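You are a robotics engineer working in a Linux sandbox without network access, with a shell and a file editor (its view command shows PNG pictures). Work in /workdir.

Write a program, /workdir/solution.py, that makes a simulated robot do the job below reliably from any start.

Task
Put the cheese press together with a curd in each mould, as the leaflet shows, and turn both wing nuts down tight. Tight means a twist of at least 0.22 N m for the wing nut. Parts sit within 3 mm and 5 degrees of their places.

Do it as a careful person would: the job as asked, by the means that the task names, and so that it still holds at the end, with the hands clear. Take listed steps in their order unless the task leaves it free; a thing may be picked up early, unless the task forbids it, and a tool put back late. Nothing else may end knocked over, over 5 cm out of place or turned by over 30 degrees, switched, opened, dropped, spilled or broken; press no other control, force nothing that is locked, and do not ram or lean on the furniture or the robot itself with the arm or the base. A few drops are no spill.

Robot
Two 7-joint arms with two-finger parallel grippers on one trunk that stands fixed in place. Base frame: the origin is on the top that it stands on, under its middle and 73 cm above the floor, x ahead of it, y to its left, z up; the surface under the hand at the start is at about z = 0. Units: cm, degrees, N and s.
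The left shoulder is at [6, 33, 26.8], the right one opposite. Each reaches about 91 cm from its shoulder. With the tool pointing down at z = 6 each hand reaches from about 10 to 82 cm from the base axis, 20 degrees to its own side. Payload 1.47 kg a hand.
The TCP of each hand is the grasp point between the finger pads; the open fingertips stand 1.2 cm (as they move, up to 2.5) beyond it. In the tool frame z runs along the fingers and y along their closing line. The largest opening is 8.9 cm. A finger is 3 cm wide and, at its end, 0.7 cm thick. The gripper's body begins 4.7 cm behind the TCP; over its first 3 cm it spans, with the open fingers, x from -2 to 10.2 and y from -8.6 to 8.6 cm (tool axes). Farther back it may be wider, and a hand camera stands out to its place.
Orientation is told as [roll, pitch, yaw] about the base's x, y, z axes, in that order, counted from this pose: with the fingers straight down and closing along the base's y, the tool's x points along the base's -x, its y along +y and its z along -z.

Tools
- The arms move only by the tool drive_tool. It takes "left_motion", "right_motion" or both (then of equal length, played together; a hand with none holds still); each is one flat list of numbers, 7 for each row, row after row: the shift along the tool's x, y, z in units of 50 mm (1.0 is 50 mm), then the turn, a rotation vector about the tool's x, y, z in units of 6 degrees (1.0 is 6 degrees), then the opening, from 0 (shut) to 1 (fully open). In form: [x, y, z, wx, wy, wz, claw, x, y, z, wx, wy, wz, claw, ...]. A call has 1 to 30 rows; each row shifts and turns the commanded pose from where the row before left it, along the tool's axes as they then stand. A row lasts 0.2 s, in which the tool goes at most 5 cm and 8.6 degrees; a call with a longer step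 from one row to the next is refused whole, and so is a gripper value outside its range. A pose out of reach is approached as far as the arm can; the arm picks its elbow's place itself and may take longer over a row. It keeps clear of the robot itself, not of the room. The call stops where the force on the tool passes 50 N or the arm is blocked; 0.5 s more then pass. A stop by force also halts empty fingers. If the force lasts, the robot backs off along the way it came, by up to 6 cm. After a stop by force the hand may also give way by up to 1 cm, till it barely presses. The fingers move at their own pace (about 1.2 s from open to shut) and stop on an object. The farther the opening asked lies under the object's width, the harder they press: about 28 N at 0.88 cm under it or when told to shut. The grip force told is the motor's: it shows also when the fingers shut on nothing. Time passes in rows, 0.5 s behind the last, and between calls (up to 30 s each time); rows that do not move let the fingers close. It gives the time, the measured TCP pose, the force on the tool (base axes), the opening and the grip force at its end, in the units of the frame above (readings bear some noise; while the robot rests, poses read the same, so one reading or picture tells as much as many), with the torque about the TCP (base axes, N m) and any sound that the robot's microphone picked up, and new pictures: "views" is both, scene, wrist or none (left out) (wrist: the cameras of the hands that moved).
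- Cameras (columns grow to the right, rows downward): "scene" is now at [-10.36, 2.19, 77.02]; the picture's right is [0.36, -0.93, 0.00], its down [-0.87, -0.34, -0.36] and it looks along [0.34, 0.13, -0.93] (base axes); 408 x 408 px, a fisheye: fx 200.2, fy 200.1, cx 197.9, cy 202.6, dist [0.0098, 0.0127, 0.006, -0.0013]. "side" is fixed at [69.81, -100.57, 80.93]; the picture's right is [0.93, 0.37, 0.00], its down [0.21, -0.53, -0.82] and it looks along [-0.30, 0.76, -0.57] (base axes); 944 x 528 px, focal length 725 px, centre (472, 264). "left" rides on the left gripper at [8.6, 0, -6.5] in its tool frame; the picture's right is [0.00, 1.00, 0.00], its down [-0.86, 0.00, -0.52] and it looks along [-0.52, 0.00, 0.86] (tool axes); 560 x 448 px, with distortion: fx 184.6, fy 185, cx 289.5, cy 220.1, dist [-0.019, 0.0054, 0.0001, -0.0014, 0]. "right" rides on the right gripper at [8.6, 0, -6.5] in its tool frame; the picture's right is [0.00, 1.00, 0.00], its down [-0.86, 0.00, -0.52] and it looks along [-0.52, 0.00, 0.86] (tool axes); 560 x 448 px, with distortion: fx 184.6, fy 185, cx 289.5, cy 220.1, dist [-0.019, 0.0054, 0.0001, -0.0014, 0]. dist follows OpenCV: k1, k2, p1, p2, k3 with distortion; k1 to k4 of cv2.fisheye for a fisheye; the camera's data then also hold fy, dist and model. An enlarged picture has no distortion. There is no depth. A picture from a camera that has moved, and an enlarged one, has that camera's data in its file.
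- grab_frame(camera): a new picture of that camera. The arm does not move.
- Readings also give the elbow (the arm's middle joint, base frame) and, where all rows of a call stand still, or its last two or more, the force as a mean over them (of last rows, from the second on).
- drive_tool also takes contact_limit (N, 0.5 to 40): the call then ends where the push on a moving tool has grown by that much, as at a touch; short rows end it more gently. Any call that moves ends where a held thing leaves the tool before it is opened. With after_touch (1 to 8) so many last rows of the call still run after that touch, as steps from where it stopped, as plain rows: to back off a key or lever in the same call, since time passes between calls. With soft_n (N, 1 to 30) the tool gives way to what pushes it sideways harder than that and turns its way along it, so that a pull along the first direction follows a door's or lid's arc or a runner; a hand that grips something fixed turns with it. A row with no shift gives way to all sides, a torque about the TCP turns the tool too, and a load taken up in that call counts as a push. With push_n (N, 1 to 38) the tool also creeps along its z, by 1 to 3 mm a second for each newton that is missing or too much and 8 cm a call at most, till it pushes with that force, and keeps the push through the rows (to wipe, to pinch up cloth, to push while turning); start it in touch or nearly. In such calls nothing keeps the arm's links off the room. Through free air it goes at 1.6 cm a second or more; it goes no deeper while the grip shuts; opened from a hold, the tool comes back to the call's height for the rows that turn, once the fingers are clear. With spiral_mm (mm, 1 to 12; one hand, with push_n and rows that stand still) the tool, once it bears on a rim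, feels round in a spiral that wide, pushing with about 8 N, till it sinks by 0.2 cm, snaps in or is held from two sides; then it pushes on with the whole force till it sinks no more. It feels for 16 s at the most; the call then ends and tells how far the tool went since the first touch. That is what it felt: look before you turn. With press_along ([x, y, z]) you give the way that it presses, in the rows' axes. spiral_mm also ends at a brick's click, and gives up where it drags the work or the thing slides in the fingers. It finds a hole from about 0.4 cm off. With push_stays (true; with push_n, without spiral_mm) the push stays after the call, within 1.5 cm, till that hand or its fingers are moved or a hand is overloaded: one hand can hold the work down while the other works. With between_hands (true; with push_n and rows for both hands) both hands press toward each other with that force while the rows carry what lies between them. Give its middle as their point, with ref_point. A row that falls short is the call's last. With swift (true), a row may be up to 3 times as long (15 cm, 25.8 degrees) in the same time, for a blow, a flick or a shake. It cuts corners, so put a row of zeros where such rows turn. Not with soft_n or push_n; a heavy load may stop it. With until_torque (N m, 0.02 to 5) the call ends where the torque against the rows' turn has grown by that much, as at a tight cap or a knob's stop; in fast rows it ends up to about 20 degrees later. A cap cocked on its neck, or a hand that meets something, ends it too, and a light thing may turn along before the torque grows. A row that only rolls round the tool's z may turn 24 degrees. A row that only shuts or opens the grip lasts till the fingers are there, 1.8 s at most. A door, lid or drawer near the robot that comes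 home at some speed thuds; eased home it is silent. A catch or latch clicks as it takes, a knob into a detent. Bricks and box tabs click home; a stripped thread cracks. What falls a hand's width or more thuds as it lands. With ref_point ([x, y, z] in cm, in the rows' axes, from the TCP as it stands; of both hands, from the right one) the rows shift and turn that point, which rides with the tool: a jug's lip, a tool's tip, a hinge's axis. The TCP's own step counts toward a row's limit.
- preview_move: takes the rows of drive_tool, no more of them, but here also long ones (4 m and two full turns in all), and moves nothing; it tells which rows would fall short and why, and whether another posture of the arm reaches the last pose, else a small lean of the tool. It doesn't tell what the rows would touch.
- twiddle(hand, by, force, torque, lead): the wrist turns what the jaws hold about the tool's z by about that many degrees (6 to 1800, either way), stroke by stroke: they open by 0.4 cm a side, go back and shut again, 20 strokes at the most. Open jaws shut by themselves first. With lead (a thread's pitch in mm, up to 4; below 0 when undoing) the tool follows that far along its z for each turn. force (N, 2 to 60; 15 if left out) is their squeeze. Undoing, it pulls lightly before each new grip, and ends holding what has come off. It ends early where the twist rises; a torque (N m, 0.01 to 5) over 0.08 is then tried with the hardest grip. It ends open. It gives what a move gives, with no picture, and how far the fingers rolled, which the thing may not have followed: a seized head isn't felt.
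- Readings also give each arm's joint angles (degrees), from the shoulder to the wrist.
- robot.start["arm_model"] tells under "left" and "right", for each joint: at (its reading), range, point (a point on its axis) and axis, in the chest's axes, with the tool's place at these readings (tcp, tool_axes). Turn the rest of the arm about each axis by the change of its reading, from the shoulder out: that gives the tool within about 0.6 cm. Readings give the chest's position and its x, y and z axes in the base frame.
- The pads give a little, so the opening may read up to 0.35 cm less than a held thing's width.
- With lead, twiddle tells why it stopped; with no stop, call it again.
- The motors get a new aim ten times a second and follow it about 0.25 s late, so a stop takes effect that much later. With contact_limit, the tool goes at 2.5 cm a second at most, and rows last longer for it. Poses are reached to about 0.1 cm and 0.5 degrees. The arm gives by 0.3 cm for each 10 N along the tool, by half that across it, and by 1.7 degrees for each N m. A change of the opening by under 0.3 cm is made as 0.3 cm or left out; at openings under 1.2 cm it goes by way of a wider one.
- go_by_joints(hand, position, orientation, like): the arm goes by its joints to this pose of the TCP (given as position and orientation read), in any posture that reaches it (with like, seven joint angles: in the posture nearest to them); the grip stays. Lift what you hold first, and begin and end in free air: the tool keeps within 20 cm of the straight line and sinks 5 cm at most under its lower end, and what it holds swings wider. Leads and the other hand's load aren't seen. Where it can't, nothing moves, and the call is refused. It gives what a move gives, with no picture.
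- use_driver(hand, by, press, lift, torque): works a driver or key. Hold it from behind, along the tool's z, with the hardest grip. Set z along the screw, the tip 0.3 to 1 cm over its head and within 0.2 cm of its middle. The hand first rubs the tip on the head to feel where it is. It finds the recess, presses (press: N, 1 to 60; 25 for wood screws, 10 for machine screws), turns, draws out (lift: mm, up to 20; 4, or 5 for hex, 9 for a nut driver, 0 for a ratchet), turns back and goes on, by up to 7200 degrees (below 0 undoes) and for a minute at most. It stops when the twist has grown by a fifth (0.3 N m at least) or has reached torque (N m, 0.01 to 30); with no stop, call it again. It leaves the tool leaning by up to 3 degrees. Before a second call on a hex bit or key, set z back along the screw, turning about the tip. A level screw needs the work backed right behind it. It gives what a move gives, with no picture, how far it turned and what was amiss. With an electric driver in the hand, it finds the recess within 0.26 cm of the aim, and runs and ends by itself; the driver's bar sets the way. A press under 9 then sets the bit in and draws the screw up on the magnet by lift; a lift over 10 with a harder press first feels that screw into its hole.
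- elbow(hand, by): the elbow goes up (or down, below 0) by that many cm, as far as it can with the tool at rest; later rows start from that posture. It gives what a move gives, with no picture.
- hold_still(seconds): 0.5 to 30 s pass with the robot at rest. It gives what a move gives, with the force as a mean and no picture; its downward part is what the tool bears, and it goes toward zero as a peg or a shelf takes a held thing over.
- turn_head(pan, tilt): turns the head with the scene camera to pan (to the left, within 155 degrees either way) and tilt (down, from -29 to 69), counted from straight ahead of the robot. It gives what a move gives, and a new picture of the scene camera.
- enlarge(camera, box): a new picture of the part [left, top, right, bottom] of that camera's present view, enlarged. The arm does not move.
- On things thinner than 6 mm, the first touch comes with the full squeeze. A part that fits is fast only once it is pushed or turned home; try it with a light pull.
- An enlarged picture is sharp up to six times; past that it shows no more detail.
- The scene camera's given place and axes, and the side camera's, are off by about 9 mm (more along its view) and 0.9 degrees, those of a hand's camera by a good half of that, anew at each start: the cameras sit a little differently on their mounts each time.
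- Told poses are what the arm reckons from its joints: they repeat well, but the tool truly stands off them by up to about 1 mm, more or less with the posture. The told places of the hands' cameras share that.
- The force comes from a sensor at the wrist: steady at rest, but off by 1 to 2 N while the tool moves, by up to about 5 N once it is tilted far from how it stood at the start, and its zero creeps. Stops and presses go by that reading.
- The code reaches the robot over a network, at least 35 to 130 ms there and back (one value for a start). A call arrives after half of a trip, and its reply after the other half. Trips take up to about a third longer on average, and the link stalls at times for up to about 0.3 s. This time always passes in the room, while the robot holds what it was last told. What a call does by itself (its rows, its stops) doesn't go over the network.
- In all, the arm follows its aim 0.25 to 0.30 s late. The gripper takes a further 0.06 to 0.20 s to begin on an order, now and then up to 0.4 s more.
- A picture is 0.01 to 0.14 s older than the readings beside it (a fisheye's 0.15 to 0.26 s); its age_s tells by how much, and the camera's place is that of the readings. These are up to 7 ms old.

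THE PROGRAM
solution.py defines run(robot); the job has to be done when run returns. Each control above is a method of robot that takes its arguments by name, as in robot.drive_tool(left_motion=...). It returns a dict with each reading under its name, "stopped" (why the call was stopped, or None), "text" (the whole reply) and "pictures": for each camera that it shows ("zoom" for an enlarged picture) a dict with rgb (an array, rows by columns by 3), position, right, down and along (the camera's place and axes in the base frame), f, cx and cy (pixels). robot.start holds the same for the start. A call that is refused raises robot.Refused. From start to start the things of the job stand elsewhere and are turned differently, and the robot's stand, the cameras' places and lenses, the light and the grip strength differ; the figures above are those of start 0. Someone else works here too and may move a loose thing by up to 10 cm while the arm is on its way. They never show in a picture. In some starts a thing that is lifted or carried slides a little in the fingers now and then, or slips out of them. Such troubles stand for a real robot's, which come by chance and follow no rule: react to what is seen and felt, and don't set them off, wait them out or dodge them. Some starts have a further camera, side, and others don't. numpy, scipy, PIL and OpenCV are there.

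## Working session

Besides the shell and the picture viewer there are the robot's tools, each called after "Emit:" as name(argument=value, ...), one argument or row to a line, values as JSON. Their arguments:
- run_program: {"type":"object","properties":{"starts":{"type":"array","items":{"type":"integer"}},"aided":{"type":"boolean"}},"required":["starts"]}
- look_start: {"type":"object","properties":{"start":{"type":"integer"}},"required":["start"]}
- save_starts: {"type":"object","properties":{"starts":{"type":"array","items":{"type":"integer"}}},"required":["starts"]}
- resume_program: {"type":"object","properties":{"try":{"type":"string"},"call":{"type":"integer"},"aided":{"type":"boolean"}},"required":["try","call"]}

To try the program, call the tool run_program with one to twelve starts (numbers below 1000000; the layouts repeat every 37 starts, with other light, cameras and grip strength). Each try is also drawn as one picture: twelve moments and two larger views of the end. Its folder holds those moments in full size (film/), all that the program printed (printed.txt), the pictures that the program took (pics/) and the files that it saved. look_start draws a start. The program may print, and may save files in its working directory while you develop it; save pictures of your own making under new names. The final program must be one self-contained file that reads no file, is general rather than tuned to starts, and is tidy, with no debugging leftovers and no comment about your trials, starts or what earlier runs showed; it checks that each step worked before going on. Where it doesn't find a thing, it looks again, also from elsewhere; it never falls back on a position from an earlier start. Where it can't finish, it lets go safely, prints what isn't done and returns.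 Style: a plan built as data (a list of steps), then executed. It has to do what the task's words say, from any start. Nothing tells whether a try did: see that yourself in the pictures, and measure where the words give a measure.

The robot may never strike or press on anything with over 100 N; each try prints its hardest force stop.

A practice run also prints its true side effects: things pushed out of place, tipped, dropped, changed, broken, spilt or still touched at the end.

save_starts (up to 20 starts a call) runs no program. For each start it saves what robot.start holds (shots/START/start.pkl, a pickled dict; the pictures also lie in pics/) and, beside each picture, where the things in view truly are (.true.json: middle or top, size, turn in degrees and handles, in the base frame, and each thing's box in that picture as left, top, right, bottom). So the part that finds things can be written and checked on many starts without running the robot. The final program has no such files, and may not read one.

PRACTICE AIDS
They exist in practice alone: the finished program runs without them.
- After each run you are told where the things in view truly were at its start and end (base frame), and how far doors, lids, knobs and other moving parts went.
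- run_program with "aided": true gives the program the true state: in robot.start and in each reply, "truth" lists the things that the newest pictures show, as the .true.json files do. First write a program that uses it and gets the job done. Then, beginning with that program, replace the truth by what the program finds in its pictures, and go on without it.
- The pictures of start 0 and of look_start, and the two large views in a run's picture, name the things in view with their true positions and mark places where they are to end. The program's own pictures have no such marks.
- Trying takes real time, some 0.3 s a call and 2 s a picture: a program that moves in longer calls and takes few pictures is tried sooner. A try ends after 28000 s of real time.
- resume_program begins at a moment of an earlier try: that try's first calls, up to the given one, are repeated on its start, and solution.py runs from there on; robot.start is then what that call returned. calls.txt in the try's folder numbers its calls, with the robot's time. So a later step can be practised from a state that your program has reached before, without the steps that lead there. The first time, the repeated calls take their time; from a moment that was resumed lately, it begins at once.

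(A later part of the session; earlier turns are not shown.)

Emit:
run_program(
  starts=[41,42,46,48,49,50,51,53,54,55,59,60],
)

```text
start 41: the program ran to its end; ended at 1631 s after 1225 calls; force stops 0; side effects: none; picture: runs/047_start41/film.png
truly, at the start (base frame, cm): blue whey pan middle [26.0, 39.5, 2.0], turned -90.0 degrees; mould holder middle [38.8, 39.5, 2.7], turned -90.0 degrees; cheese mould middle [24.5, -13.0, 4.3], turned -90.0 degrees; curd round middle [40.2, -12.4, 3.1], turned -6.0 degrees; wooden plunger middle [50.0, -14.1, 4.6], turned 11.0 degrees; cheese mould middle [14.4, -21.2, 3.3], turned 72.0 degrees; curd round middle [29.7, -22.2, 3.1], turned 62.0 degrees; wooden plunger middle [41.5, -21.5, 4.6], turned -90.0 degrees; cheese mould middle [24.5, -35.7, 3.9], turned 32.0 degrees; curd round middle [37.6, -28.9, 3.1], turned 158.0 degrees; wooden plunger middle [53.4, -35.3, 4.1], turned 124.0 degrees; pale guide bar middle [23.5, 9.0, 1.7], turned -90.0 degrees; dark press bar middle [47.5, 9.0, 1.9], turned -90.0 degrees; red spacer middle [48.0, 36.0, 5.0], turned -90.0 degrees; thick washer middle [48.0, 48.0, 2.1], turned -90.0 degrees; red spacer middle [47.0, 28.3, 5.0], turned -123.0 degrees
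truly, at the end (base frame, cm): blue whey pan middle [35.6, 9.1, 4.1], turned -90.0 degrees; mould holder middle [35.5, 9.1, 5.2], turned -90.0 degrees; cheese mould middle [35.6, 9.0, 6.7], turned -98.0 degrees; curd round middle [35.3, 2.6, 5.9], turned -1.0 degrees; wooden plunger middle [35.5, 2.4, 11.6], turned 16.0 degrees; cheese mould middle [35.5, 15.8, 6.7], turned -35.0 degrees; curd round middle [35.4, 15.9, 6.0], turned 64.0 degrees; wooden plunger middle [35.7, 9.0, 11.6], turned -92.0 degrees; cheese mould middle [35.4, 2.5, 6.7], turned 3.0 degrees; curd round middle [35.5, 9.2, 5.9], turned 154.0 degrees; wooden plunger middle [35.6, 15.7, 11.6], turned 149.0 degrees; pale guide bar middle [35.6, 9.1, 12.3], turned -90.0 degrees; dark press bar middle [35.6, 9.1, 16.1], turned -90.0 degrees; red spacer middle [35.6, 23.2, 7.6], turned -82.0 degrees; thick washer middle [35.6, 23.3, 17.3], turned -95.0 degrees; red spacer middle [35.5, -5.2, 7.6], turned -112.0 degrees
The wing nuts took 0.77 and 1.32 N m.
The press is put together and both wing nuts are tight.

start 42: the program ran to its end; ended at 1706 s after 1211 calls; force stops 0; side effects: none; picture: runs/047_start42/film.png
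truly, at the start (base frame, cm): blue whey pan middle [25.7, 36.8, 2.0], turned 87.0 degrees; mould holder middle [38.8, 34.5, 2.7], turned -90.0 degrees; cheese mould middle [16.5, -9.2, 3.3], turned -69.0 degrees; curd round middle [33.2, -18.0, 3.1], turned -90.0 degrees; wooden plunger middle [50.6, -20.8, 4.6], turned 131.0 degrees; cheese mould middle [15.7, -25.0, 3.3], turned 53.0 degrees; curd round middle [33.2, -26.5, 3.1], turned -90.0 degrees; wooden plunger middle [39.7, -18.3, 4.6], turned -91.0 degrees; cheese mould middle [20.0, -40.3, 4.0], turned 29.0 degrees; curd round middle [33.2, -35.0, 3.1], turned -90.0 degrees; wooden plunger middle [41.5, -35.0, 4.6], turned -90.0 degrees; pale guide bar middle [23.5, 4.0, 1.7], turned -90.0 degrees; dark press bar middle [47.5, 4.0, 1.9], turned -90.0 degrees; red spacer middle [48.0, 31.0, 5.0], turned -90.0 degrees; thick washer middle [48.0, 43.0, 2.1], turned -90.0 degrees; red spacer middle [48.0, 25.5, 5.0], turned -90.0 degrees
truly, at the end (base frame, cm): blue whey pan middle [35.5, 4.1, 4.1], turned 90.0 degrees; mould holder middle [35.5, 4.0, 5.2], turned -90.0 degrees; cheese mould middle [35.5, 10.9, 6.7], turned -121.0 degrees; curd round middle [35.3, 11.0, 5.9], turned -90.0 degrees; wooden plunger middle [35.5, 10.9, 11.6], turned 137.0 degrees; cheese mould middle [35.5, -2.6, 6.7], turned 91.0 degrees; curd round middle [35.5, -2.3, 5.9], turned -81.0 degrees; wooden plunger middle [35.5, -2.6, 11.6], turned -84.0 degrees; cheese mould middle [35.6, 4.0, 6.7], turned 30.0 degrees; curd round middle [35.9, 4.0, 5.9], turned -87.0 degrees; wooden plunger middle [35.6, 4.1, 11.6], turned -90.0 degrees; pale guide bar middle [35.5, 4.0, 12.3], turned -90.0 degrees; dark press bar middle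 [35.6, 4.1, 16.1], turned -90.0 degrees; red spacer middle [35.6, 18.3, 7.6], turned -94.0 degrees; thick washer middle [35.5, -10.2, 17.2], turned -86.0 degrees; red spacer middle [35.5, -10.2, 7.6], turned -101.0 degrees
At mould 1: the fingers missed the mould
The wing nuts took 1.23 and 1.14 N m.
The press is put together and both wing nuts are tight.

start 46: the program ran to its end; ended at 4834 s after 3339 calls; force stops 0; side effects: none; picture: runs/047_start46/film.png
truly, at the start (base frame, cm): blue whey pan middle [26.0, 34.5, 2.0], turned -90.0 degrees; mould holder middle [38.8, 34.5, 2.7], turned -90.0 degrees; cheese mould middle [15.2, -13.5, 3.3], turned 177.0 degrees; curd round middle [33.2, -18.0, 3.1], turned -90.0 degrees; wooden plunger middle [41.5, -18.0, 4.6], turned -90.0 degrees; cheese mould middle [16.7, -25.3, 3.7], turned -123.0 degrees; curd round middle [35.4, -27.1, 3.1], turned -32.0 degrees; wooden plunger middle [43.3, -29.5, 4.6], turned 138.0 degrees; cheese mould middle [18.3, -37.0, 3.9], turned -177.0 degrees; curd round middle [33.2, -35.0, 3.1], turned -90.0 degrees; wooden plunger middle [43.5, -41.0, 4.1], turned 15.0 degrees; pale guide bar middle [23.5, 4.0, 1.7], turned -90.0 degrees; dark press bar middle [47.5, 4.0, 1.9], turned -90.0 degrees; red spacer middle [45.9, 30.3, 5.0], turned -34.0 degrees; thick washer middle [48.0, 43.0, 2.1], turned -90.0 degrees; red spacer middle [48.0, 25.5, 5.0], turned -90.0 degrees
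truly, at the end (base frame, cm): blue whey pan middle [35.5, 4.0, 4.1], turned -90.0 degrees; mould holder middle [35.5, 3.9, 5.2], turned -90.0 degrees; cheese mould middle [35.6, 4.0, 6.7], turned 178.0 degrees; curd round middle [35.7, 4.0, 6.0], turned -97.0 degrees; wooden plunger middle [35.5, 4.0, 11.7], turned -86.0 degrees; cheese mould middle [35.5, -2.7, 6.7], turned -45.0 degrees; curd round middle [35.6, -2.5, 6.0], turned -37.0 degrees; wooden plunger middle [35.5, -2.7, 11.7], turned 133.0 degrees; cheese mould middle [35.7, 10.6, 6.7], turned 136.0 degrees; curd round middle [35.8, 10.5, 6.0], turned -92.0 degrees; wooden plunger middle [35.6, 10.7, 11.7], turned 15.0 degrees; pale guide bar middle [35.5, 4.1, 12.3], turned -90.0 degrees; dark press bar middle [35.5, 3.9, 16.2], turned -90.0 degrees; red spacer middle [35.5, -10.2, 7.6], turned -31.0 degrees; thick washer middle [35.6, 18.1, 17.3], turned -74.0 degrees; red spacer middle [35.6, 18.2, 7.6], turned -69.0 degrees
At curd 1: the fingers missed the curd
At wing nut 2: the right hand did not get there: stopped in row 10 (right hand): the held thing left the tool; the commanded pose is now the measured one
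At wing nut 2: no wing nut is to be seen
At wing nut 2: no wing nut is to be seen
At wing nut 2: no wing nut is to be seen
At wing nut 2: no wing nut is to be seen
At wing nut 2: no wing nut is to be seen
At wing nut 2: no wing nut is to be seen
At wing nut 2: no wing nut is to be seen
At wing nut 2: no wing nut is to be seen
At wing nut 2: no wing nut is to be seen
At wing nut 2: no wing nut is to be seen
At wing nut 2: no wing nut is to be seen
At wing nut 2: no wing nut is to be seen
At wing nut 2: no wing nut is to be seen
Not done: wing nut 2, running down wing nut 2, running down wing nut 1, tightening the wing nuts.

start 48: the program ran to its end; ended at 1776 s after 1254 calls; force stops 0; side effects: none; picture: runs/047_start48/film.png
truly, at the start (base frame, cm): blue whey pan middle [21.0, 39.5, 2.0], turned -90.0 degrees; mould holder middle [33.8, 39.5, 2.7], turned -90.0 degrees; cheese mould middle [10.0, -11.0, 3.3], turned -44.0 degrees; curd round middle [28.2, -13.0, 3.1], turned -90.0 degrees; wooden plunger middle [36.5, -13.0, 4.6], turned -90.0 degrees; cheese mould middle [19.5, -21.5, 4.3], turned -90.0 degrees; curd round middle [28.2, -21.5, 3.1], turned -90.0 degrees; wooden plunger middle [38.3, -20.3, 4.6], turned 139.0 degrees; cheese mould middle [17.7, -33.8, 4.3], turned 96.0 degrees; curd round middle [26.2, -29.3, 3.1], turned 2.0 degrees; wooden plunger middle [47.9, -35.7, 4.1], turned -137.0 degrees; pale guide bar middle [18.5, 9.0, 1.7], turned -90.0 degrees; dark press bar middle [42.5, 9.0, 1.9], turned -90.0 degrees; red spacer middle [43.0, 36.0, 5.0], turned -90.0 degrees; thick washer middle [43.0, 48.0, 2.1], turned -90.0 degrees; red spacer middle [41.1, 29.6, 5.0], turned 53.0 degrees
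truly, at the end (base frame, cm): blue whey pan middle [30.6, 8.8, 4.1], turned -90.0 degrees; mould holder middle [30.5, 9.0, 5.2], turned -90.0 degrees; cheese mould middle [30.7, 2.3, 6.7], turned -45.0 degrees; curd round middle [30.9, 2.4, 5.9], turned -92.0 degrees; wooden plunger middle [30.6, 8.9, 11.6], turned -86.0 degrees; cheese mould middle [30.6, 8.9, 6.7], turned -87.0 degrees; curd round middle [30.6, 9.0, 5.9], turned -88.0 degrees; wooden plunger middle [30.7, 2.2, 11.6], turned 147.0 degrees; cheese mould middle [30.5, 15.6, 6.7], turned 25.0 degrees; curd round middle [30.3, 15.6, 5.9], turned 0.0 degrees; wooden plunger middle [30.6, 15.6, 11.6], turned -90.0 degrees; pale guide bar middle [30.6, 8.9, 12.3], turned -90.0 degrees; dark press bar middle [30.6, 9.0, 16.1], turned -90.0 degrees; red spacer middle [30.5, -5.3, 7.6], turned -109.0 degrees; thick washer middle [30.6, 23.1, 17.3], turned -91.0 degrees; red spacer middle [30.6, 23.2, 7.6], turned 39.0 degrees
The wing nuts took 0.78 and 1.32 N m.
The press is put together and both wing nuts are tight.

start 49: the program ran to its end; ended at 1851 s after 1365 calls; force stops 0; side effects: none; picture: runs/047_start49/film.png
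truly, at the start (base frame, cm): blue whey pan middle [26.0, 34.5, 2.0], turned -90.0 degrees; mould holder middle [38.8, 34.5, 2.7], turned -90.0 degrees; cheese mould middle [20.6, -18.6, 4.3], turned -71.0 degrees; curd round middle [33.2, -18.0, 3.1], turned -90.0 degrees; wooden plunger middle [41.5, -18.0, 4.6], turned -90.0 degrees; cheese mould middle [24.5, -26.5, 4.3], turned -90.0 degrees; curd round middle [31.9, -25.7, 3.1], turned 83.0 degrees; wooden plunger middle [41.5, -26.5, 4.6], turned -90.0 degrees; cheese mould middle [18.1, -36.5, 3.9], turned -108.0 degrees; curd round middle [28.1, -36.5, 3.1], turned -75.0 degrees; wooden plunger middle [49.8, -38.1, 4.6], turned 14.0 degrees; pale guide bar middle [23.5, 4.0, 1.7], turned -90.0 degrees; dark press bar middle [47.5, 4.0, 1.9], turned -90.0 degrees; red spacer middle [46.9, 29.9, 5.0], turned 75.0 degrees; thick washer middle [48.0, 43.0, 2.1], turned -90.0 degrees; red spacer middle [46.6, 25.6, 5.0], turned -90.0 degrees
truly, at the end (base frame, cm): blue whey pan middle [35.6, 3.9, 4.1], turned -90.0 degrees; mould holder middle [35.6, 3.9, 5.2], turned -90.0 degrees; cheese mould middle [35.6, 3.9, 6.7], turned -77.0 degrees; curd round middle [35.9, -2.7, 5.9], turned -94.0 degrees; wooden plunger middle [35.7, -2.6, 11.6], turned -93.0 degrees; cheese mould middle [35.7, -2.7, 6.7], turned -73.0 degrees; curd round middle [35.6, 3.6, 5.9], turned 76.0 degrees; wooden plunger middle [35.7, 3.9, 11.6], turned -90.0 degrees; cheese mould middle [35.5, 10.5, 6.7], turned -164.0 degrees; curd round middle [35.5, 10.2, 5.9], turned -76.0 degrees; wooden plunger middle [35.7, 10.6, 11.6], turned 15.0 degrees; pale guide bar middle [35.7, 3.9, 12.3], turned -90.0 degrees; dark press bar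 middle [35.7, 4.1, 16.1], turned -90.0 degrees; red spacer middle [35.6, 18.1, 7.6], turned 75.0 degrees; thick washer middle [35.6, -10.2, 17.2], turned -81.0 degrees; red spacer middle [35.6, -10.3, 7.6], turned -101.0 degrees
At mould 3: the mould is not as it should be between the fingers
At curd 1: the right hand did not get there: stopped in row 1 (right hand): the held thing left the tool; the commanded pose is now the measured one
At curd 2: the right hand did not get there: stopped in row 3 (right hand): the held thing left the tool; the commanded pose is now the measured one
At wing nut 2: the right hand did not get there: stopped in row 3 (right hand): the held thing left the tool; the commanded pose is now the measured one
The wing nuts took 0.80 and 1.24 N m.
The press is put together and both wing nuts are tight.

start 50: the program ran to its end; ended at 1729 s after 1283 calls; force stops 0; side effects: none; picture: runs/047_start50/film.png
truly, at the start (base frame, cm): blue whey pan middle [21.0, 29.5, 2.0], turned -90.0 degrees; mould holder middle [33.8, 29.5, 2.7], turned -90.0 degrees; cheese mould middle [15.8, -22.3, 4.3], turned 178.0 degrees; curd round middle [28.2, -23.0, 3.1], turned -90.0 degrees; wooden plunger middle [36.5, -23.0, 4.6], turned -90.0 degrees; cheese mould middle [19.5, -31.5, 4.3], turned -90.0 degrees; curd round middle [28.2, -31.5, 3.1], turned -90.0 degrees; wooden plunger middle [38.3, -33.7, 4.6], turned -104.0 degrees; cheese mould middle [21.1, -40.5, 4.3], turned 178.0 degrees; curd round middle [28.6, -38.5, 3.1], turned -102.0 degrees; wooden plunger middle [39.4, -43.3, 4.6], turned -35.0 degrees; pale guide bar middle [16.0, -1.3, 1.7], turned 82.0 degrees; dark press bar middle [42.5, -1.0,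 1.9], turned -90.0 degrees; red spacer middle [41.1, 25.0, 5.0], turned 164.0 degrees; thick washer middle [43.0, 38.0, 2.1], turned -90.0 degrees; red spacer middle [43.0, 20.5, 5.0], turned -90.0 degrees
truly, at the end (base frame, cm): blue whey pan middle [30.7, -0.9, 4.1], turned 90.0 degrees; mould holder middle [30.6, -1.0, 5.2], turned -89.0 degrees; cheese mould middle [30.7, -7.6, 6.7], turned -159.0 degrees; curd round middle [30.9, -1.2, 5.9], turned -100.0 degrees; wooden plunger middle [30.7, -0.9, 11.6], turned -85.0 degrees; cheese mould middle [30.6, 5.8, 6.7], turned -169.0 degrees; curd round middle [30.7, 5.8, 6.0], turned -92.0 degrees; wooden plunger middle [30.6, -7.7, 11.6], turned -97.0 degrees; cheese mould middle [30.8, -1.0, 6.7], turned 170.0 degrees; curd round middle [30.9, -7.6, 5.9], turned -107.0 degrees; wooden plunger middle [30.6, 5.7, 11.6], turned -41.0 degrees; pale guide bar middle [30.7, -1.0, 12.3], turned 90.0 degrees; dark press bar middle [30.7, -1.0, 16.1], turned -90.0 degrees; red spacer middle [30.5, -15.2, 7.6], turned -175.0 degrees; thick washer middle [30.5, 13.3, 17.3], turned -83.0 degrees; red spacer middle [30.7, 13.2, 7.6], turned -80.0 degrees
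The wing nuts took 0.91 and 1.29 N m.
The press is put together and both wing nuts are tight.

start 51: the program ran to its end; ended at 1714 s after 1283 calls; force stops 0; side effects: none; picture: runs/047_start51/film.png
truly, at the start (base frame, cm): blue whey pan middle [23.9, 35.2, 2.0], turned 89.0 degrees; mould holder middle [38.8, 34.5, 2.7], turned -90.0 degrees; cheese mould middle [18.3, -17.9, 3.9], turned 77.0 degrees; curd round middle [34.4, -16.7, 3.1], turned -103.0 degrees; wooden plunger middle [42.9, -17.1, 4.6], turned -117.0 degrees; cheese mould middle [24.5, -26.5, 4.3], turned -90.0 degrees; curd round middle [34.4, -28.8, 3.1], turned -60.0 degrees; wooden plunger middle [50.4, -28.7, 4.6], turned -34.0 degrees; cheese mould middle [24.5, -35.0, 4.3], turned -90.0 degrees; curd round middle [36.2, -37.8, 3.1], turned -2.0 degrees; wooden plunger middle [43.3, -38.1, 4.6], turned -136.0 degrees; pale guide bar middle [23.5, 4.0, 1.7], turned -90.0 degrees; dark press bar middle [47.5, 4.0, 1.9], turned -90.0 degrees; red spacer middle [48.0, 31.0, 5.0], turned -90.0 degrees; thick washer middle [48.0, 43.0, 2.1], turned -90.0 degrees; red spacer middle [48.3, 22.7, 5.0], turned 95.0 degrees
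truly, at the end (base frame, cm): blue whey pan middle [35.6, 4.0, 4.1], turned 90.0 degrees; mould holder middle [35.5, 4.0, 5.2], turned -90.0 degrees; cheese mould middle [35.5, 10.8, 6.7], turned -44.0 degrees; curd round middle [35.6, 10.9, 5.9], turned -103.0 degrees; wooden plunger middle [35.5, -2.6, 11.6], turned -114.0 degrees; cheese mould middle [35.6, 3.9, 6.7], turned -93.0 degrees; curd round middle [35.3, -2.4, 5.9], turned -50.0 degrees; wooden plunger middle [35.6, 10.8, 11.6], turned -40.0 degrees; cheese mould middle [35.4, -2.6, 6.7], turned -89.0 degrees; curd round middle [35.6, 3.7, 5.9], turned 1.0 degrees; wooden plunger middle [35.6, 4.0, 11.6], turned -137.0 degrees; pale guide bar middle [35.5, 4.0, 12.3], turned -90.0 degrees; dark press bar middle [35.6, 4.1, 16.1], turned -90.0 degrees; red spacer middle [35.6, 18.2, 7.6], turned -94.0 degrees; thick washer middle [35.5, -10.3, 17.2], turned -85.0 degrees; red spacer middle [35.4, -10.2, 7.6], turned 78.0 degrees
At the mould holder: the mould holder is no longer where it was
The wing nuts took 0.84 and 1.30 N m.
The press is put together and both wing nuts are tight.

start 53: the program ran to its end; ended at 1611 s after 1225 calls; force stops 0; side effects: none; picture: runs/047_start53/film.png
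truly, at the start (base frame, cm): blue whey pan middle [21.0, 34.5, 2.0], turned -90.0 degrees; mould holder middle [33.8, 34.5, 2.7], turned -90.0 degrees; cheese mould middle [11.8, -18.8, 3.7], turned 168.0 degrees; curd round middle [28.2, -18.0, 3.1], turned -90.0 degrees; wooden plunger middle [35.2, -18.5, 4.6], turned -56.0 degrees; cheese mould middle [19.9, -28.1, 4.3], turned 72.0 degrees; curd round middle [28.2, -26.5, 3.1], turned -90.0 degrees; wooden plunger middle [36.5, -26.5, 4.6], turned -90.0 degrees; cheese mould middle [19.3, -40.5, 3.9], turned 175.0 degrees; curd round middle [27.2, -37.5, 3.1], turned 28.0 degrees; wooden plunger middle [48.7, -35.5, 4.2], turned 161.0 degrees; pale guide bar middle [18.5, 4.0, 1.7], turned -90.0 degrees; dark press bar middle [42.5, 4.0, 1.9], turned -90.0 degrees; red spacer middle [44.7, 33.0, 5.0], turned 173.0 degrees; thick washer middle [43.0, 43.0, 2.1], turned -90.0 degrees; red spacer middle [44.7, 23.2, 5.0], turned 88.0 degrees
truly, at the end (base frame, cm): blue whey pan middle [30.6, 4.2, 4.1], turned -90.0 degrees; mould holder middle [30.6, 4.0, 5.2], turned -89.0 degrees; cheese mould middle [30.5, 10.9, 6.7], turned 45.0 degrees; curd round middle [30.7, 3.9, 5.9], turned -101.0 degrees; wooden plunger middle [30.6, -2.7, 11.6], turned -51.0 degrees; cheese mould middle [30.6, -2.7, 6.7], turned 115.0 degrees; curd round middle [30.7, -2.9, 5.9], turned -94.0 degrees; wooden plunger middle [30.6, 4.0, 11.6], turned -87.0 degrees; cheese mould middle [30.6, 4.1, 6.7], turned -125.0 degrees; curd round middle [30.3, 10.9, 5.9], turned 28.0 degrees; wooden plunger middle [30.6, 10.8, 11.6], turned 163.0 degrees; pale guide bar middle [30.5, 4.1, 12.3], turned -90.0 degrees; dark press bar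 middle [30.5, 4.0, 16.1], turned -90.0 degrees; red spacer middle [30.4, -10.1, 7.6], turned 171.0 degrees; thick washer middle [30.5, -10.2, 17.2], turned -83.0 degrees; red spacer middle [30.5, 18.3, 7.6], turned 84.0 degrees
The wing nuts took 1.06 and 1.09 N m.
The press is put together and both wing nuts are tight.

start 54: the program ran to its end; ended at 851 s after 601 calls; force stops 0; side effects: none; picture: runs/047_start54/film.png
truly, at the start (base frame, cm): blue whey pan middle [26.0, 34.5, 2.0], turned -90.0 degrees; mould holder middle [38.8, 34.5, 2.7], turned -90.0 degrees; cheese mould middle [13.7, -15.1, 3.3], turned 155.0 degrees; curd round middle [33.2, -19.1, 3.1], turned 82.0 degrees; wooden plunger middle [43.6, -18.2, 4.6], turned 85.0 degrees; cheese mould middle [17.8, -26.0, 3.8], turned -163.0 degrees; curd round middle [34.5, -27.8, 3.1], turned -90.0 degrees; wooden plunger middle [41.5, -26.5, 4.6], turned -90.0 degrees; cheese mould middle [24.5, -35.0, 4.3], turned -90.0 degrees; curd round middle [34.0, -37.2, 3.1], turned -146.0 degrees; wooden plunger middle [41.5, -35.0, 4.6], turned -90.0 degrees; pale guide bar middle [16.2, 7.6, 0.7], turned 90.0 degrees; dark press bar middle [47.5, 4.0, 1.9], turned -90.0 degrees; red spacer middle [46.3, 29.6, 5.0], turned -5.0 degrees; thick washer middle [48.0, 43.0, 2.1], turned -90.0 degrees; red spacer middle [50.7, 25.7, 5.0], turned 25.0 degrees
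truly, at the end (base frame, cm): blue whey pan middle [35.5, 3.9, 4.1], turned -90.0 degrees; mould holder middle [35.5, 4.0, 5.2], turned -90.0 degrees; cheese mould middle [35.6, -2.6, 6.7], turned 150.0 degrees; curd round middle [35.8, -2.7, 6.0], turned 92.0 degrees; wooden plunger middle [35.6, -2.7, 11.7], turned 81.0 degrees; cheese mould middle [35.6, 10.7, 6.7], turned 120.0 degrees; curd round middle [35.7, 10.5, 6.0], turned -93.0 degrees; wooden plunger middle [35.5, 10.8, 11.7], turned -96.0 degrees; cheese mould middle [35.4, 3.9, 6.7], turned -89.0 degrees; curd round middle [35.5, 4.0, 6.0], turned -150.0 degrees; wooden plunger middle [35.5, 4.0, 11.7], turned -89.0 degrees; pale guide bar middle [35.6, 4.0, 12.3], turned 90.0 degrees; dark press bar middle [35.5, 4.0, 16.2], turned -90.0 degrees; red spacer middle [35.5, -10.1, 7.6], turned -8.0 degrees; thick washer middle [35.5, 18.1, 17.3], turned -93.0 degrees; red spacer middle [35.5, 18.1, 7.6], turned 14.0 degrees
At wing nut 1: the right hand has no free way
At wing nut 1: the right hand has no free way
At wing nut 1: the right hand has no free way
At wing nut 1: the right hand has no free way
At wing nut 1: the right hand has no free way
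At wing nut 1: the right hand has no free way
At wing nut 1: the right hand has no free way
At wing nut 1: the right hand has no free way
At wing nut 1: the right hand has no free way
At wing nut 1: the right hand has no free way
At wing nut 1: the right hand has no free way
At wing nut 1: the right hand has no free way
At wing nut 1: the right hand has no free way
At wing nut 1: the right hand has no free way
At wing nut 1: the right hand has no free way
Not done: wing nut 1, wing nut 2, running down wing nut 2, running down wing nut 1, tightening the wing nuts.

start 55: the program ran to its end; ended at 2760 s after 2023 calls; force stops 1, the hardest at 61 N; side effects: none; picture: runs/047_start55/film.png
truly, at the start (base frame, cm): blue whey pan middle [21.0, 29.5, 2.0], turned -90.0 degrees; mould holder middle [33.8, 29.5, 2.7], turned -90.0 degrees; cheese mould middle [15.9, -22.0, 4.3], turned -22.0 degrees; curd round middle [28.2, -23.0, 3.1], turned -90.0 degrees; wooden plunger middle [39.0, -24.3, 4.6], turned -31.0 degrees; cheese mould middle [19.5, -31.5, 4.3], turned -90.0 degrees; curd round middle [28.2, -31.5, 3.1], turned -90.0 degrees; wooden plunger middle [36.5, -31.5, 4.6], turned -90.0 degrees; cheese mould middle [16.6, -43.9, 4.3], turned 154.0 degrees; curd round middle [25.3, -43.9, 3.1], turned -25.0 degrees; wooden plunger middle [38.1, -46.0, 4.1], turned 159.0 degrees; pale guide bar middle [18.5, -1.0, 1.7], turned -90.0 degrees; dark press bar middle [42.5, -1.0, 1.9], turned -90.0 degrees; red spacer middle [41.0, 27.7, 5.0], turned 164.0 degrees; thick washer middle [43.0, 38.0, 2.1], turned -90.0 degrees; red spacer middle [43.9, 18.7, 5.0], turned 76.0 degrees
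truly, at the end (base frame, cm): blue whey pan middle [25.4, 1.2, 4.0], turned -77.0 degrees; mould holder middle [25.6, 1.2, 5.1], turned -77.0 degrees; cheese mould middle [27.3, -5.3, 6.7], turned -1.0 degrees; curd round middle [25.9, 1.2, 5.9], turned -79.0 degrees; wooden plunger middle [27.1, -5.3, 11.7], turned -2.0 degrees; cheese mould middle [24.2, 7.7, 6.7], turned -146.0 degrees; curd round middle [27.5, -5.3, 5.9], turned -81.0 degrees; wooden plunger middle [25.5, 1.1, 11.7], turned -83.0 degrees; cheese mould middle [25.7, 1.2, 6.7], turned 123.0 degrees; curd round middle [24.4, 7.8, 5.9], turned 1.0 degrees; wooden plunger middle [24.0, 7.7, 11.7], turned -172.0 degrees; pale guide bar middle [25.4, 1.1, 12.3], turned -77.0 degrees; dark press bar middle [40.2, -4.8, 12.2], turned -145.0 degrees; red spacer middle [28.6, -12.8, 7.5], turned 156.0 degrees; thick washer middle [43.0, 38.0, 2.0], turned -90.0 degrees; red spacer middle [22.0, 14.9, 7.6], turned 96.0 degrees
At the pan: the fingers met something beside the pan
At the pan: the pan does not sit in its place
At the pan: the pan does not sit in its place
At the mould holder: the mould holder is no longer where it was
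At the press bar: the press bar has caught on something on its way down
At the mould holder: no mould holder is to be seen
At the mould holder: the base is no longer where it was
At finding the parts: the base is not to be seen
At finding the parts: the base is not to be seen
At finding the parts: the base is not to be seen
At finding the parts: the base is not to be seen
At finding the parts: the base is not to be seen
At finding the parts: the base is not to be seen
At finding the parts: the base is not to be seen
At finding the parts: the base is not to be seen
At finding the parts: the base is not to be seen
At finding the parts: the base is not to be seen
At finding the parts: the base is not to be seen
At finding the parts: the base is not to be seen
At finding the parts: the base is not to be seen
Not done: finding the parts, the pan, the mould holder, mould 1, mould 2, mould 3, curd 1, curd 2, curd 3, plunger 1, plunger 2, plunger 3, spacer 1, spacer 2, the guide bar, the press bar, washer 1, washer 2, wing nut 1, wing nut 2, running down wing nut 2, running down wing nut 1, tightening the wing nuts.

start 59: the program ran to its end; ended at 1810 s after 1281 calls; force stops 0; side effects: none; picture: runs/047_start59/film.png
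truly, at the start (base frame, cm): blue whey pan middle [26.0, 29.5, 2.0], turned -90.0 degrees; mould holder middle [38.8, 29.5, 2.7], turned -90.0 degrees; cheese mould middle [14.2, -12.5, 3.3], turned 63.0 degrees; curd round middle [33.2, -23.0, 3.1], turned -90.0 degrees; wooden plunger middle [41.5, -23.0, 4.6], turned -90.0 degrees; cheese mould middle [22.7, -27.7, 4.3], turned 155.0 degrees; curd round middle [32.0, -32.8, 3.1], turned -157.0 degrees; wooden plunger middle [41.5, -31.5, 4.6], turned -90.0 degrees; cheese mould middle [26.3, -42.8, 4.3], turned -102.0 degrees; curd round middle [40.4, -40.5, 3.1], turned -35.0 degrees; wooden plunger middle [47.8, -43.0, 4.6], turned -99.0 degrees; pale guide bar middle [23.5, -1.0, 1.7], turned -90.0 degrees; dark press bar middle [47.5, -1.0, 1.9], turned -90.0 degrees; red spacer middle [48.0, 26.0, 5.0], turned -90.0 degrees; thick washer middle [48.0, 38.0, 2.1], turned -90.0 degrees; red spacer middle [48.1, 22.0, 5.0], turned 176.0 degrees
truly, at the end (base frame, cm): blue whey pan middle [35.7, -0.9, 4.1], turned 90.0 degrees; mould holder middle [35.7, -1.0, 5.2], turned -90.0 degrees; cheese mould middle [35.7, 5.6, 6.7], turned 49.0 degrees; curd round middle [35.9, 5.4, 5.9], turned -78.0 degrees; wooden plunger middle [35.5, -7.7, 11.6], turned -79.0 degrees; cheese mould middle [35.6, -7.8, 6.7], turned 149.0 degrees; curd round middle [35.8, -8.0, 5.9], turned -151.0 degrees; wooden plunger middle [35.6, -1.0, 11.6], turned -91.0 degrees; cheese mould middle [35.7, -1.1, 6.7], turned -101.0 degrees; curd round middle [35.7, -1.3, 5.9], turned -37.0 degrees; wooden plunger middle [35.7, 5.7, 11.6], turned -101.0 degrees; pale guide bar middle [35.7, -1.0, 12.3], turned -90.0 degrees; dark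 press bar middle [35.7, -1.0, 16.1], turned -90.0 degrees; red spacer middle [35.7, 13.2, 7.6], turned -106.0 degrees; thick washer middle [35.6, -15.1, 17.2], turned -88.0 degrees; red spacer middle [35.5, -15.2, 7.6], turned 166.0 degrees
At curd 2: the fingers missed the curd
At wing nut 2: the wing nut has shifted
At wing nut 2: the right hand did not get there: stopped in row 3 (right hand): the held thing left the tool; the commanded pose is now the measured one
The wing nuts took 0.77 and 1.20 N m.
The press is put together and both wing nuts are tight.

start 60: the program ran to its end; ended at 1631 s after 1223 calls; force stops 0; side effects: none; picture: runs/047_start60/film.png
truly, at the start (base frame, cm): blue whey pan middle [26.0, 34.5, 2.0], turned -90.0 degrees; mould holder middle [38.8, 34.5, 2.7], turned -90.0 degrees; cheese mould middle [15.7, -14.5, 3.3], turned 43.0 degrees; curd round middle [41.0, -29.9, 3.1], turned -6.0 degrees; wooden plunger middle [41.5, -18.0, 4.6], turned -90.0 degrees; cheese mould middle [24.5, -26.5, 4.3], turned -90.0 degrees; curd round middle [33.2, -26.5, 3.1], turned -90.0 degrees; wooden plunger middle [49.9, -24.7, 4.6], turned 116.0 degrees; cheese mould middle [28.5, -36.5, 4.3], turned 161.0 degrees; curd round middle [38.4, -36.5, 3.1], turned -93.0 degrees; wooden plunger middle [46.3, -36.7, 4.6], turned -170.0 degrees; pale guide bar middle [23.5, 4.0, 1.7], turned -90.0 degrees; dark press bar middle [47.5, 4.0, 1.9], turned -90.0 degrees; red spacer middle [50.5, 29.2, 5.0], turned -62.0 degrees; thick washer middle [48.0, 43.0, 2.1], turned -90.0 degrees; red spacer middle [49.2, 23.4, 5.0], turned -127.0 degrees
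truly, at the end (base frame, cm): blue whey pan middle [35.6, 4.1, 4.1], turned -90.0 degrees; mould holder middle [35.5, 4.1, 5.2], turned -90.0 degrees; cheese mould middle [35.5, 10.8, 6.7], turned 50.0 degrees; curd round middle [35.6, 10.8, 5.9], turned 0.0 degrees; wooden plunger middle [35.6, 4.0, 11.6], turned -86.0 degrees; cheese mould middle [35.7, -2.6, 6.7], turned -90.0 degrees; curd round middle [35.8, 4.0, 5.9], turned -87.0 degrees; wooden plunger middle [35.7, 10.7, 11.6], turned 112.0 degrees; cheese mould middle [35.6, 4.0, 6.7], turned 165.0 degrees; curd round middle [35.7, -2.5, 5.9], turned -97.0 degrees; wooden plunger middle [35.7, -2.6, 11.6], turned -165.0 degrees; pale guide bar middle [35.6, 4.1, 12.3], turned -90.0 degrees; dark press bar middle [35.6, 4.1, 16.1], turned -90.0 degrees; red spacer middle [35.5, -10.1, 7.6], turned -61.0 degrees; thick washer middle [35.5, -10.2, 17.2], turned -82.0 degrees; red spacer middle [35.5, 18.2, 7.6], turned -134.0 degrees
The wing nuts took 1.10 and 1.28 N m.
The press is put together and both wing nuts are tight.
```

```bash
cd /workdir && cp -r src src_bak12 && cat dev/lg.sh && bash dev/lg.sh 047_start55 "" 200 | head -120
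```

```text
# lg.sh run [from-tag] : the log, short
grep -v "  detect\| things \|  stop stopped in row.*changed" /workdir/runs/$1/out.txt | sed -n "/${2:-.}/,\$p" | sed 's/  */ /g' | cut -c1-${3:-190}
 2.7 #4 fingers [-0.45 0.57 -0.18 -0.4 0.14 0.3 ] 0.99 118
 6.2 #8 fingers [-0.16 -0.23 -0.94 0.1 0.27 -0.02] 0.99 119
 108.9 #91 base [-0. 0.01 0.07 0. 0. 0. ] 0.89 2097
 108.9 #91 level left [30.42 -0.94 1.06] [-0.56 -0.4 -0.12]
 108.9 #91 level right [30.57 -0.93 0.97] [ 0.19 -0.67 0.75]
 108.9 #91 base [ 0.01 -0.08 0.02 0. 0. -0.23] 0.89 2098
 108.9 #91 seat the pan 0.60 0.28 910
 108.9 #91 seat spacer 1 0.23 0.30 187
 108.9 #91 seat spacer 2 0.18 0.35 176
 108.9 #91 seat the guide bar 0.25 0.52 1053
 108.9 #91 seat the press bar 0.29 0.64 709
 108.9 #91 seat washer 1 0.19 0.18 257
 108.9 #91 seat washer 2 0.20 0.22 306
 108.9 #91 seat wing nut 1 0.18 0.27 512
 108.9 #91 seat wing nut 2 0.27 0.28 555
 108.9 #91 base [-0. -0. 0.02 0. 0. 0. ] 0.89 2098
 108.9 #91 recheck pan False 0.81 1.00 1188
 108.9 #91 recheck mould holder False 0.89 0.99 1361
 108.9 #91 recheck guide bar False 0.94 0.99 1129
 108.9 #91 recheck press bar False 0.86 0.96 990
 108.9 #91 recheck mould False 0.91 0.98 586
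 108.9 #91 recheck mould False 0.88 0.99 561
 108.9 #91 recheck mould False 0.82 0.99 517
 108.9 #91 recheck curd False 0.86 1.00 419
 108.9 #91 recheck curd False 0.83 1.00 413
 108.9 #91 recheck curd False 0.86 1.00 390
 108.9 #91 recheck plunger False 0.83 0.99 409
 108.9 #91 recheck plunger False 0.82 0.96 392
 108.9 #91 recheck plunger False 0.76 0.98 400
 108.9 #91 recheck spacer False 0.88 0.99 279
 108.9 #91 recheck spacer False 0.92 0.99 249
 108.9 #91 recheck wing nut False 0.79 1.00 538
 108.9 #91 recheck wing nut False 0.80 0.99 534
 108.9 #91 recheck washer False 0.81 0.98 300
 108.9 #91 recheck washer False 0.83 0.99 290
 108.9 #91 ===== 00
 152.0 #96 grasp left pan 1.57 [20.08 -9.83 4.1 0. -0. 99.78] [ 39.18 -60.04 6.2 0. 0. -29.96] [ 0. -4.85 3.1 ] 2.10 0.00
 158.7 #100 refit base [-0.04 0.01 -0.03 0. -0. -0.04] 0.97 0.95 243
 167.6 #105 refit pan [ 0.01 0.01 -0.09 -0. -0. 0.03] 0.96 1.00 181
 174.6 #107 met [-0.01 -0.06 0.62] [ 0.1 -0.4 0.4] [0.04 0.05 0. ] stopped in row 13 (left hand): the force on the tool changed by as much as was asked; the commanded pose now lies on the row's line, 
 175.8 #108 crept True [ 0.1 -0. 0.67] [0. 0.3 0.4] [-0.04 0.01 0. ]
 177.4 #109 TROUBLE the fingers met something beside the pan 
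 177.4 #109 ===== t109
 200.0 #127 recheck pan False 0.85 1.00 665
 200.0 #127 recheck washer False 0.76 0.94 116
 200.0 #128 grasp left pan 1.12 [ 20.06 -9.76 4.1 -0. 0. -80.24] [ 44.79 -49.19 6.2 0. 0. -40.85] [0. 4.85 3.1 ] 2.10 0.00
 207.7 #132 refit base [-0.02 -0. -0.06 0. -0. 0.04] 0.97 0.96 250
 212.8 #136 refit pan [ 0.15 -0.03 -0.08 -0. 0. 0.06] 0.86 0.99 198
 219.4 #139 gripped False 0.28 23.6 [-0.3 0.1 0.2] [ 0.05 0. -0.03]
 222.9 #143 hold [-0.08 0.01 0.04 0.37 -0.15 -0. ] 0.88 0.99 114 0.28 23.4
 228.6 #147 hold [-0.16 0.01 0.03 0.24 0.05 -0.11] 0.88 0.99 117 0.28 23.1
 228.6 #147 refit base [ 0. -0.02 -0. -0. 0. -0.01] 0.96 0.94 45
 232.6 #149 lower True 0.06 [ 0.7 -0.4 -0.2] [-0.18 0.11 -0.01]
 237.3 #154 judge pan [ 0.24 -0.09 -0. 0.01 0.03 -0.37] 0.67 1.00 180
 237.3 #154 judge pan [ 0.23 0.06 0.4 -0.79 -3.14 0.69] 0.80 0.99 177
 248.8 #162 judge pan [ 0.23 -0.12 0.1 -0.07 -0.12 -0.61] 0.71 1.00 423
 248.8 #162 judge pan [ 0.26 -0.09 0.2 0.06 -1.64 -0.49] 0.87 1.00 425
 248.8 #162 TROUBLE the pan does not sit in its place 
 248.8 #162 ===== t162
 250.9 #164 grasp left pan 1.85 [ 39.18 -60.24 6.39 -1.64 -0.05 -30.27] [ 39.11 -60.02 6.2 0. 0. -30. ] [ 0. -4.85 3.1 ] 2.10 0.00
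 256.5 #168 refit base [ 0. 0.01 -0.02 -0. 0. -0.06] 0.96 0.88 110
 258.6 #172 refit pan [-0.02 -0.01 -0.07 -0.02 -0.09 -0.17] 0.94 1.00 179
 265.2 #175 gripped False 0.28 23.0 [0.4 0.4 0.3] [-0.12 0.07 0.02]
 268.7 #179 hold [-0.2 -0.03 0.02 -0.73 -0.74 -0.04] 0.80 1.00 128 0.28 23.4
 271.7 #183 hold [-0.01 0. 0.01 -0.75 0.09 0.08] 0.78 1.00 128 0.28 23.2
 271.7 #183 refit base [-0. 0.02 -0. 0. 0. 0. ] 0.94 0.72 31
 276.6 #185 lower True 0.12 [ 0.3 0.2 -0.6] [0.04 0.09 0.01]
 281.5 #190 judge pan [-0.14 -0.09 0.06 -0.05 0.09 0.38] 0.67 0.99 182
 281.5 #190 judge pan [-0.38 -0.09 0.06 -0.91 1.48 -0.04] 0.96 1.00 181
 293.1 #198 judge pan [-0.35 -0.07 0.11 -0.01 0.18 0.19] 0.81 1.00 409
 293.1 #198 judge pan [-0.4 -0.07 0.15 0.14 1.63 -0.13] 0.93 1.00 406
 293.1 #198 TROUBLE the pan does not sit in its place 
 293.1 #198 ===== t198
 295.1 #200 grasp left pan 1.91 [ 39.43 -60.1 6.36 -1.63 0.14 -30.11] [ 39.12 -59.98 6.2 0. 0. -30.1 ] [ 0. -4.85 3.1 ] 2.10 0.00
 300.7 #204 refit base [ 0. -0.02 -0. 0. 0. 0.04] 0.96 0.84 156
 302.9 #208 refit pan [-0.22 0.01 0.01 -0.29 -0.66 0.17] 0.96 1.00 182
 309.6 #211 gripped False 0.28 24.0 [-0.4 0.6 0.6] [-0.21 0.04 -0.01]
 313.0 #215 hold [-0.1 -0.03 -0.01 -0.81 1.19 -0.05] 0.94 1.00 108 0.28 23.1
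 317.1 #219 hold [-0. 0. -0.01 -0.91 0.03 0.02] 0.93 1.00 108 0.28 23.6
 317.1 #219 refit base [-0. 0. -0. 0. 0. 0.] 0.94 0.71 30
 321.2 #221 lower True -0.07 [0.4 0.6 0.7] [-0.07 0.14 -0.05]
 326.5 #226 judge pan [ 0.03 -0.06 -0.03 0.03 -0.02 0.03] 0.95 1.00 181
 326.5 #226 judge pan [ 0.03 -0.06 -0.04 0.53 -0.12 0.06] 0.97 1.00 181
 326.5 #226 ===== 01
 326.5 #227 grasp left mould holder 3.15 [27.72 -0.19 3.79 -0. -0. 0.13] [ 39.11 -51.26 6.29 0. -0. 51.25] [0. 3.35 2.79] 3.10 0.00
 332.4 #231 refit mould holder [-0.68 0.35 -0.01 0. 0. 0.36] 0.19 0.70 263
 332.4 #231 TROUBLE the mould holder is no longer where it was 
 332.4 #231 ===== t231
 352.6 #248 recheck spacer False 0.90 0.99 107
 352.6 #248 recheck spacer False 0.89 0.98 157
 352.6 #248 recheck washer False 0.82 0.97 154
 352.6 #248 recheck washer False 0.83 0.97 230
 352.6 #248 seat the mould holder 0.21 0.30 102
 352.6 #249 grasp left mould holder 0.99 [26.14 -2.3 2.84 -0. -0. 2.55] [ 41.77 -54.14 5.34 0. -0. 54.12] [0. 0. 1.84] 8.90 0.00
 359.5 #253 refit mould holder [-0.02 0.03 0.08 -0. -0. -0.01] 0.96 0.95 278
 366.6 #256 gripped False 7.76 25.2 [0.8 0.2 0.2] [ 0.01 0.03 -0.05]
 370.1 #260 hold [ 0.06 -0. -0.07 0.06 0.02 0.06] 0.77 0.94 236 7.76 25.7
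 376.9 #264 hold [-0. 0. -0. -0.07 0.05 -0.12] 0.82 0.95 236 7.76 24.6
 376.9 #264 refit pan [ 0.05 -0.06 -0.06 -0. -0. 0.02] 0.90 0.96 135
 381.8 #266 lower True 0.06 [0. 0.4 1. ] [-0.13 0.02 -0.01]
 382.8 #268 refit base [ 0.09 0.03 -0.03 -0. -0. 0.01] 0.91 0.91 121
 382.8 #268 refit mould holder [ 0.02 -0.06 0.06 0. -0. -0.02] 0.84 0.90 148
 382.8 #268 centre [-0.14 -0.16 -0. ]
 389.7 #274 judge mould holder [-0.12 0.14 0.04 0.03 -0. -0.27] 0.97 0.95 179
 389.7 #274 judge mould holder [-0.13 0.12 0.08 -0.1 -0.01 -0.28] 0.97 0.95 232
 389.7 #274 ===== 02
 389.7 #275 preview left hand would fall short: row 5, 6, 7, 8, 9, 10 (row 5: the arm would meet the other arm; short by 4.6 cm and 15.0 degrees; another posture of the a
 389.7 #276 preview left hand would fall short: row 4, 5, 6, 7, 8, 9 (row 4: the arm would meet the other arm; short by 4.9 cm and 13.0 degrees; another posture of the ar
 389.7 #277 preview left hand would fall short: row 4, 5, 6, 7, 8, 9 (row 4: the arm would meet the other arm; short by 3.5 cm and 0.0 degrees; another posture of the arm
 389.7 #278 preview left hand would fall short: row 4, 5, 6, 7, 8 (row 4: the arm would meet the other arm; short by 1.2 cm and 3.0 degrees; another posture of the arm re
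 389.7 #279 preview left hand would fall short: row 4, 5, 6, 7, 8 (row 4: the arm would meet the other arm; short by 1.2 cm and 3.0 degrees; another posture of the arm re
 389.7 #280 preview left hand would fall short: row 4, 5, 6, 7, 8 (row 4: the arm would meet the other arm; short by 1.2 cm and 3.0 degrees; another posture of the arm re
 400.7 #284 grasp right mould 2.94 [ 15.38 -44.93 6.69 0.24 15. -136.01] [40.26 52.41 9.19 10.66 10.56 82.31] [-1.24 0. 5.56] 7.60 0.00
 404.9 #288 refit mould [ 0.04 0.01 -0.02 -0. 0. 0. ] 0.92 0.91 86
 411.7 #291 gripped False 5.8 23.2 [ 0.2 -0.2 1.4] [ 0.09 0.01 -0.03]
 415.2 #295 hold [-0.08 -0. 0.08 -0.65 -0.11 -0.36] 0.90 0.81 93 5.76 23.1
 427.8 #300 hold [ 0.01 -0. -0. -0.09 0.08 -0.05] 0.92 0.96 93 5.76 23.1
 427.8 #300 refit mould holder [ 0.04 -0.14 0.04 -0. 0. -0.2 ] 0.94 0.98 88
 432.5 #302 lower True -0.05 [ 0.3 -0.5 1.8] [ 0.06 0.02 -0.03]
 433.6 #304 refit base [ 0.03 0.11 0.02 0. -0. 0.02] 0.95 0.86 179
```

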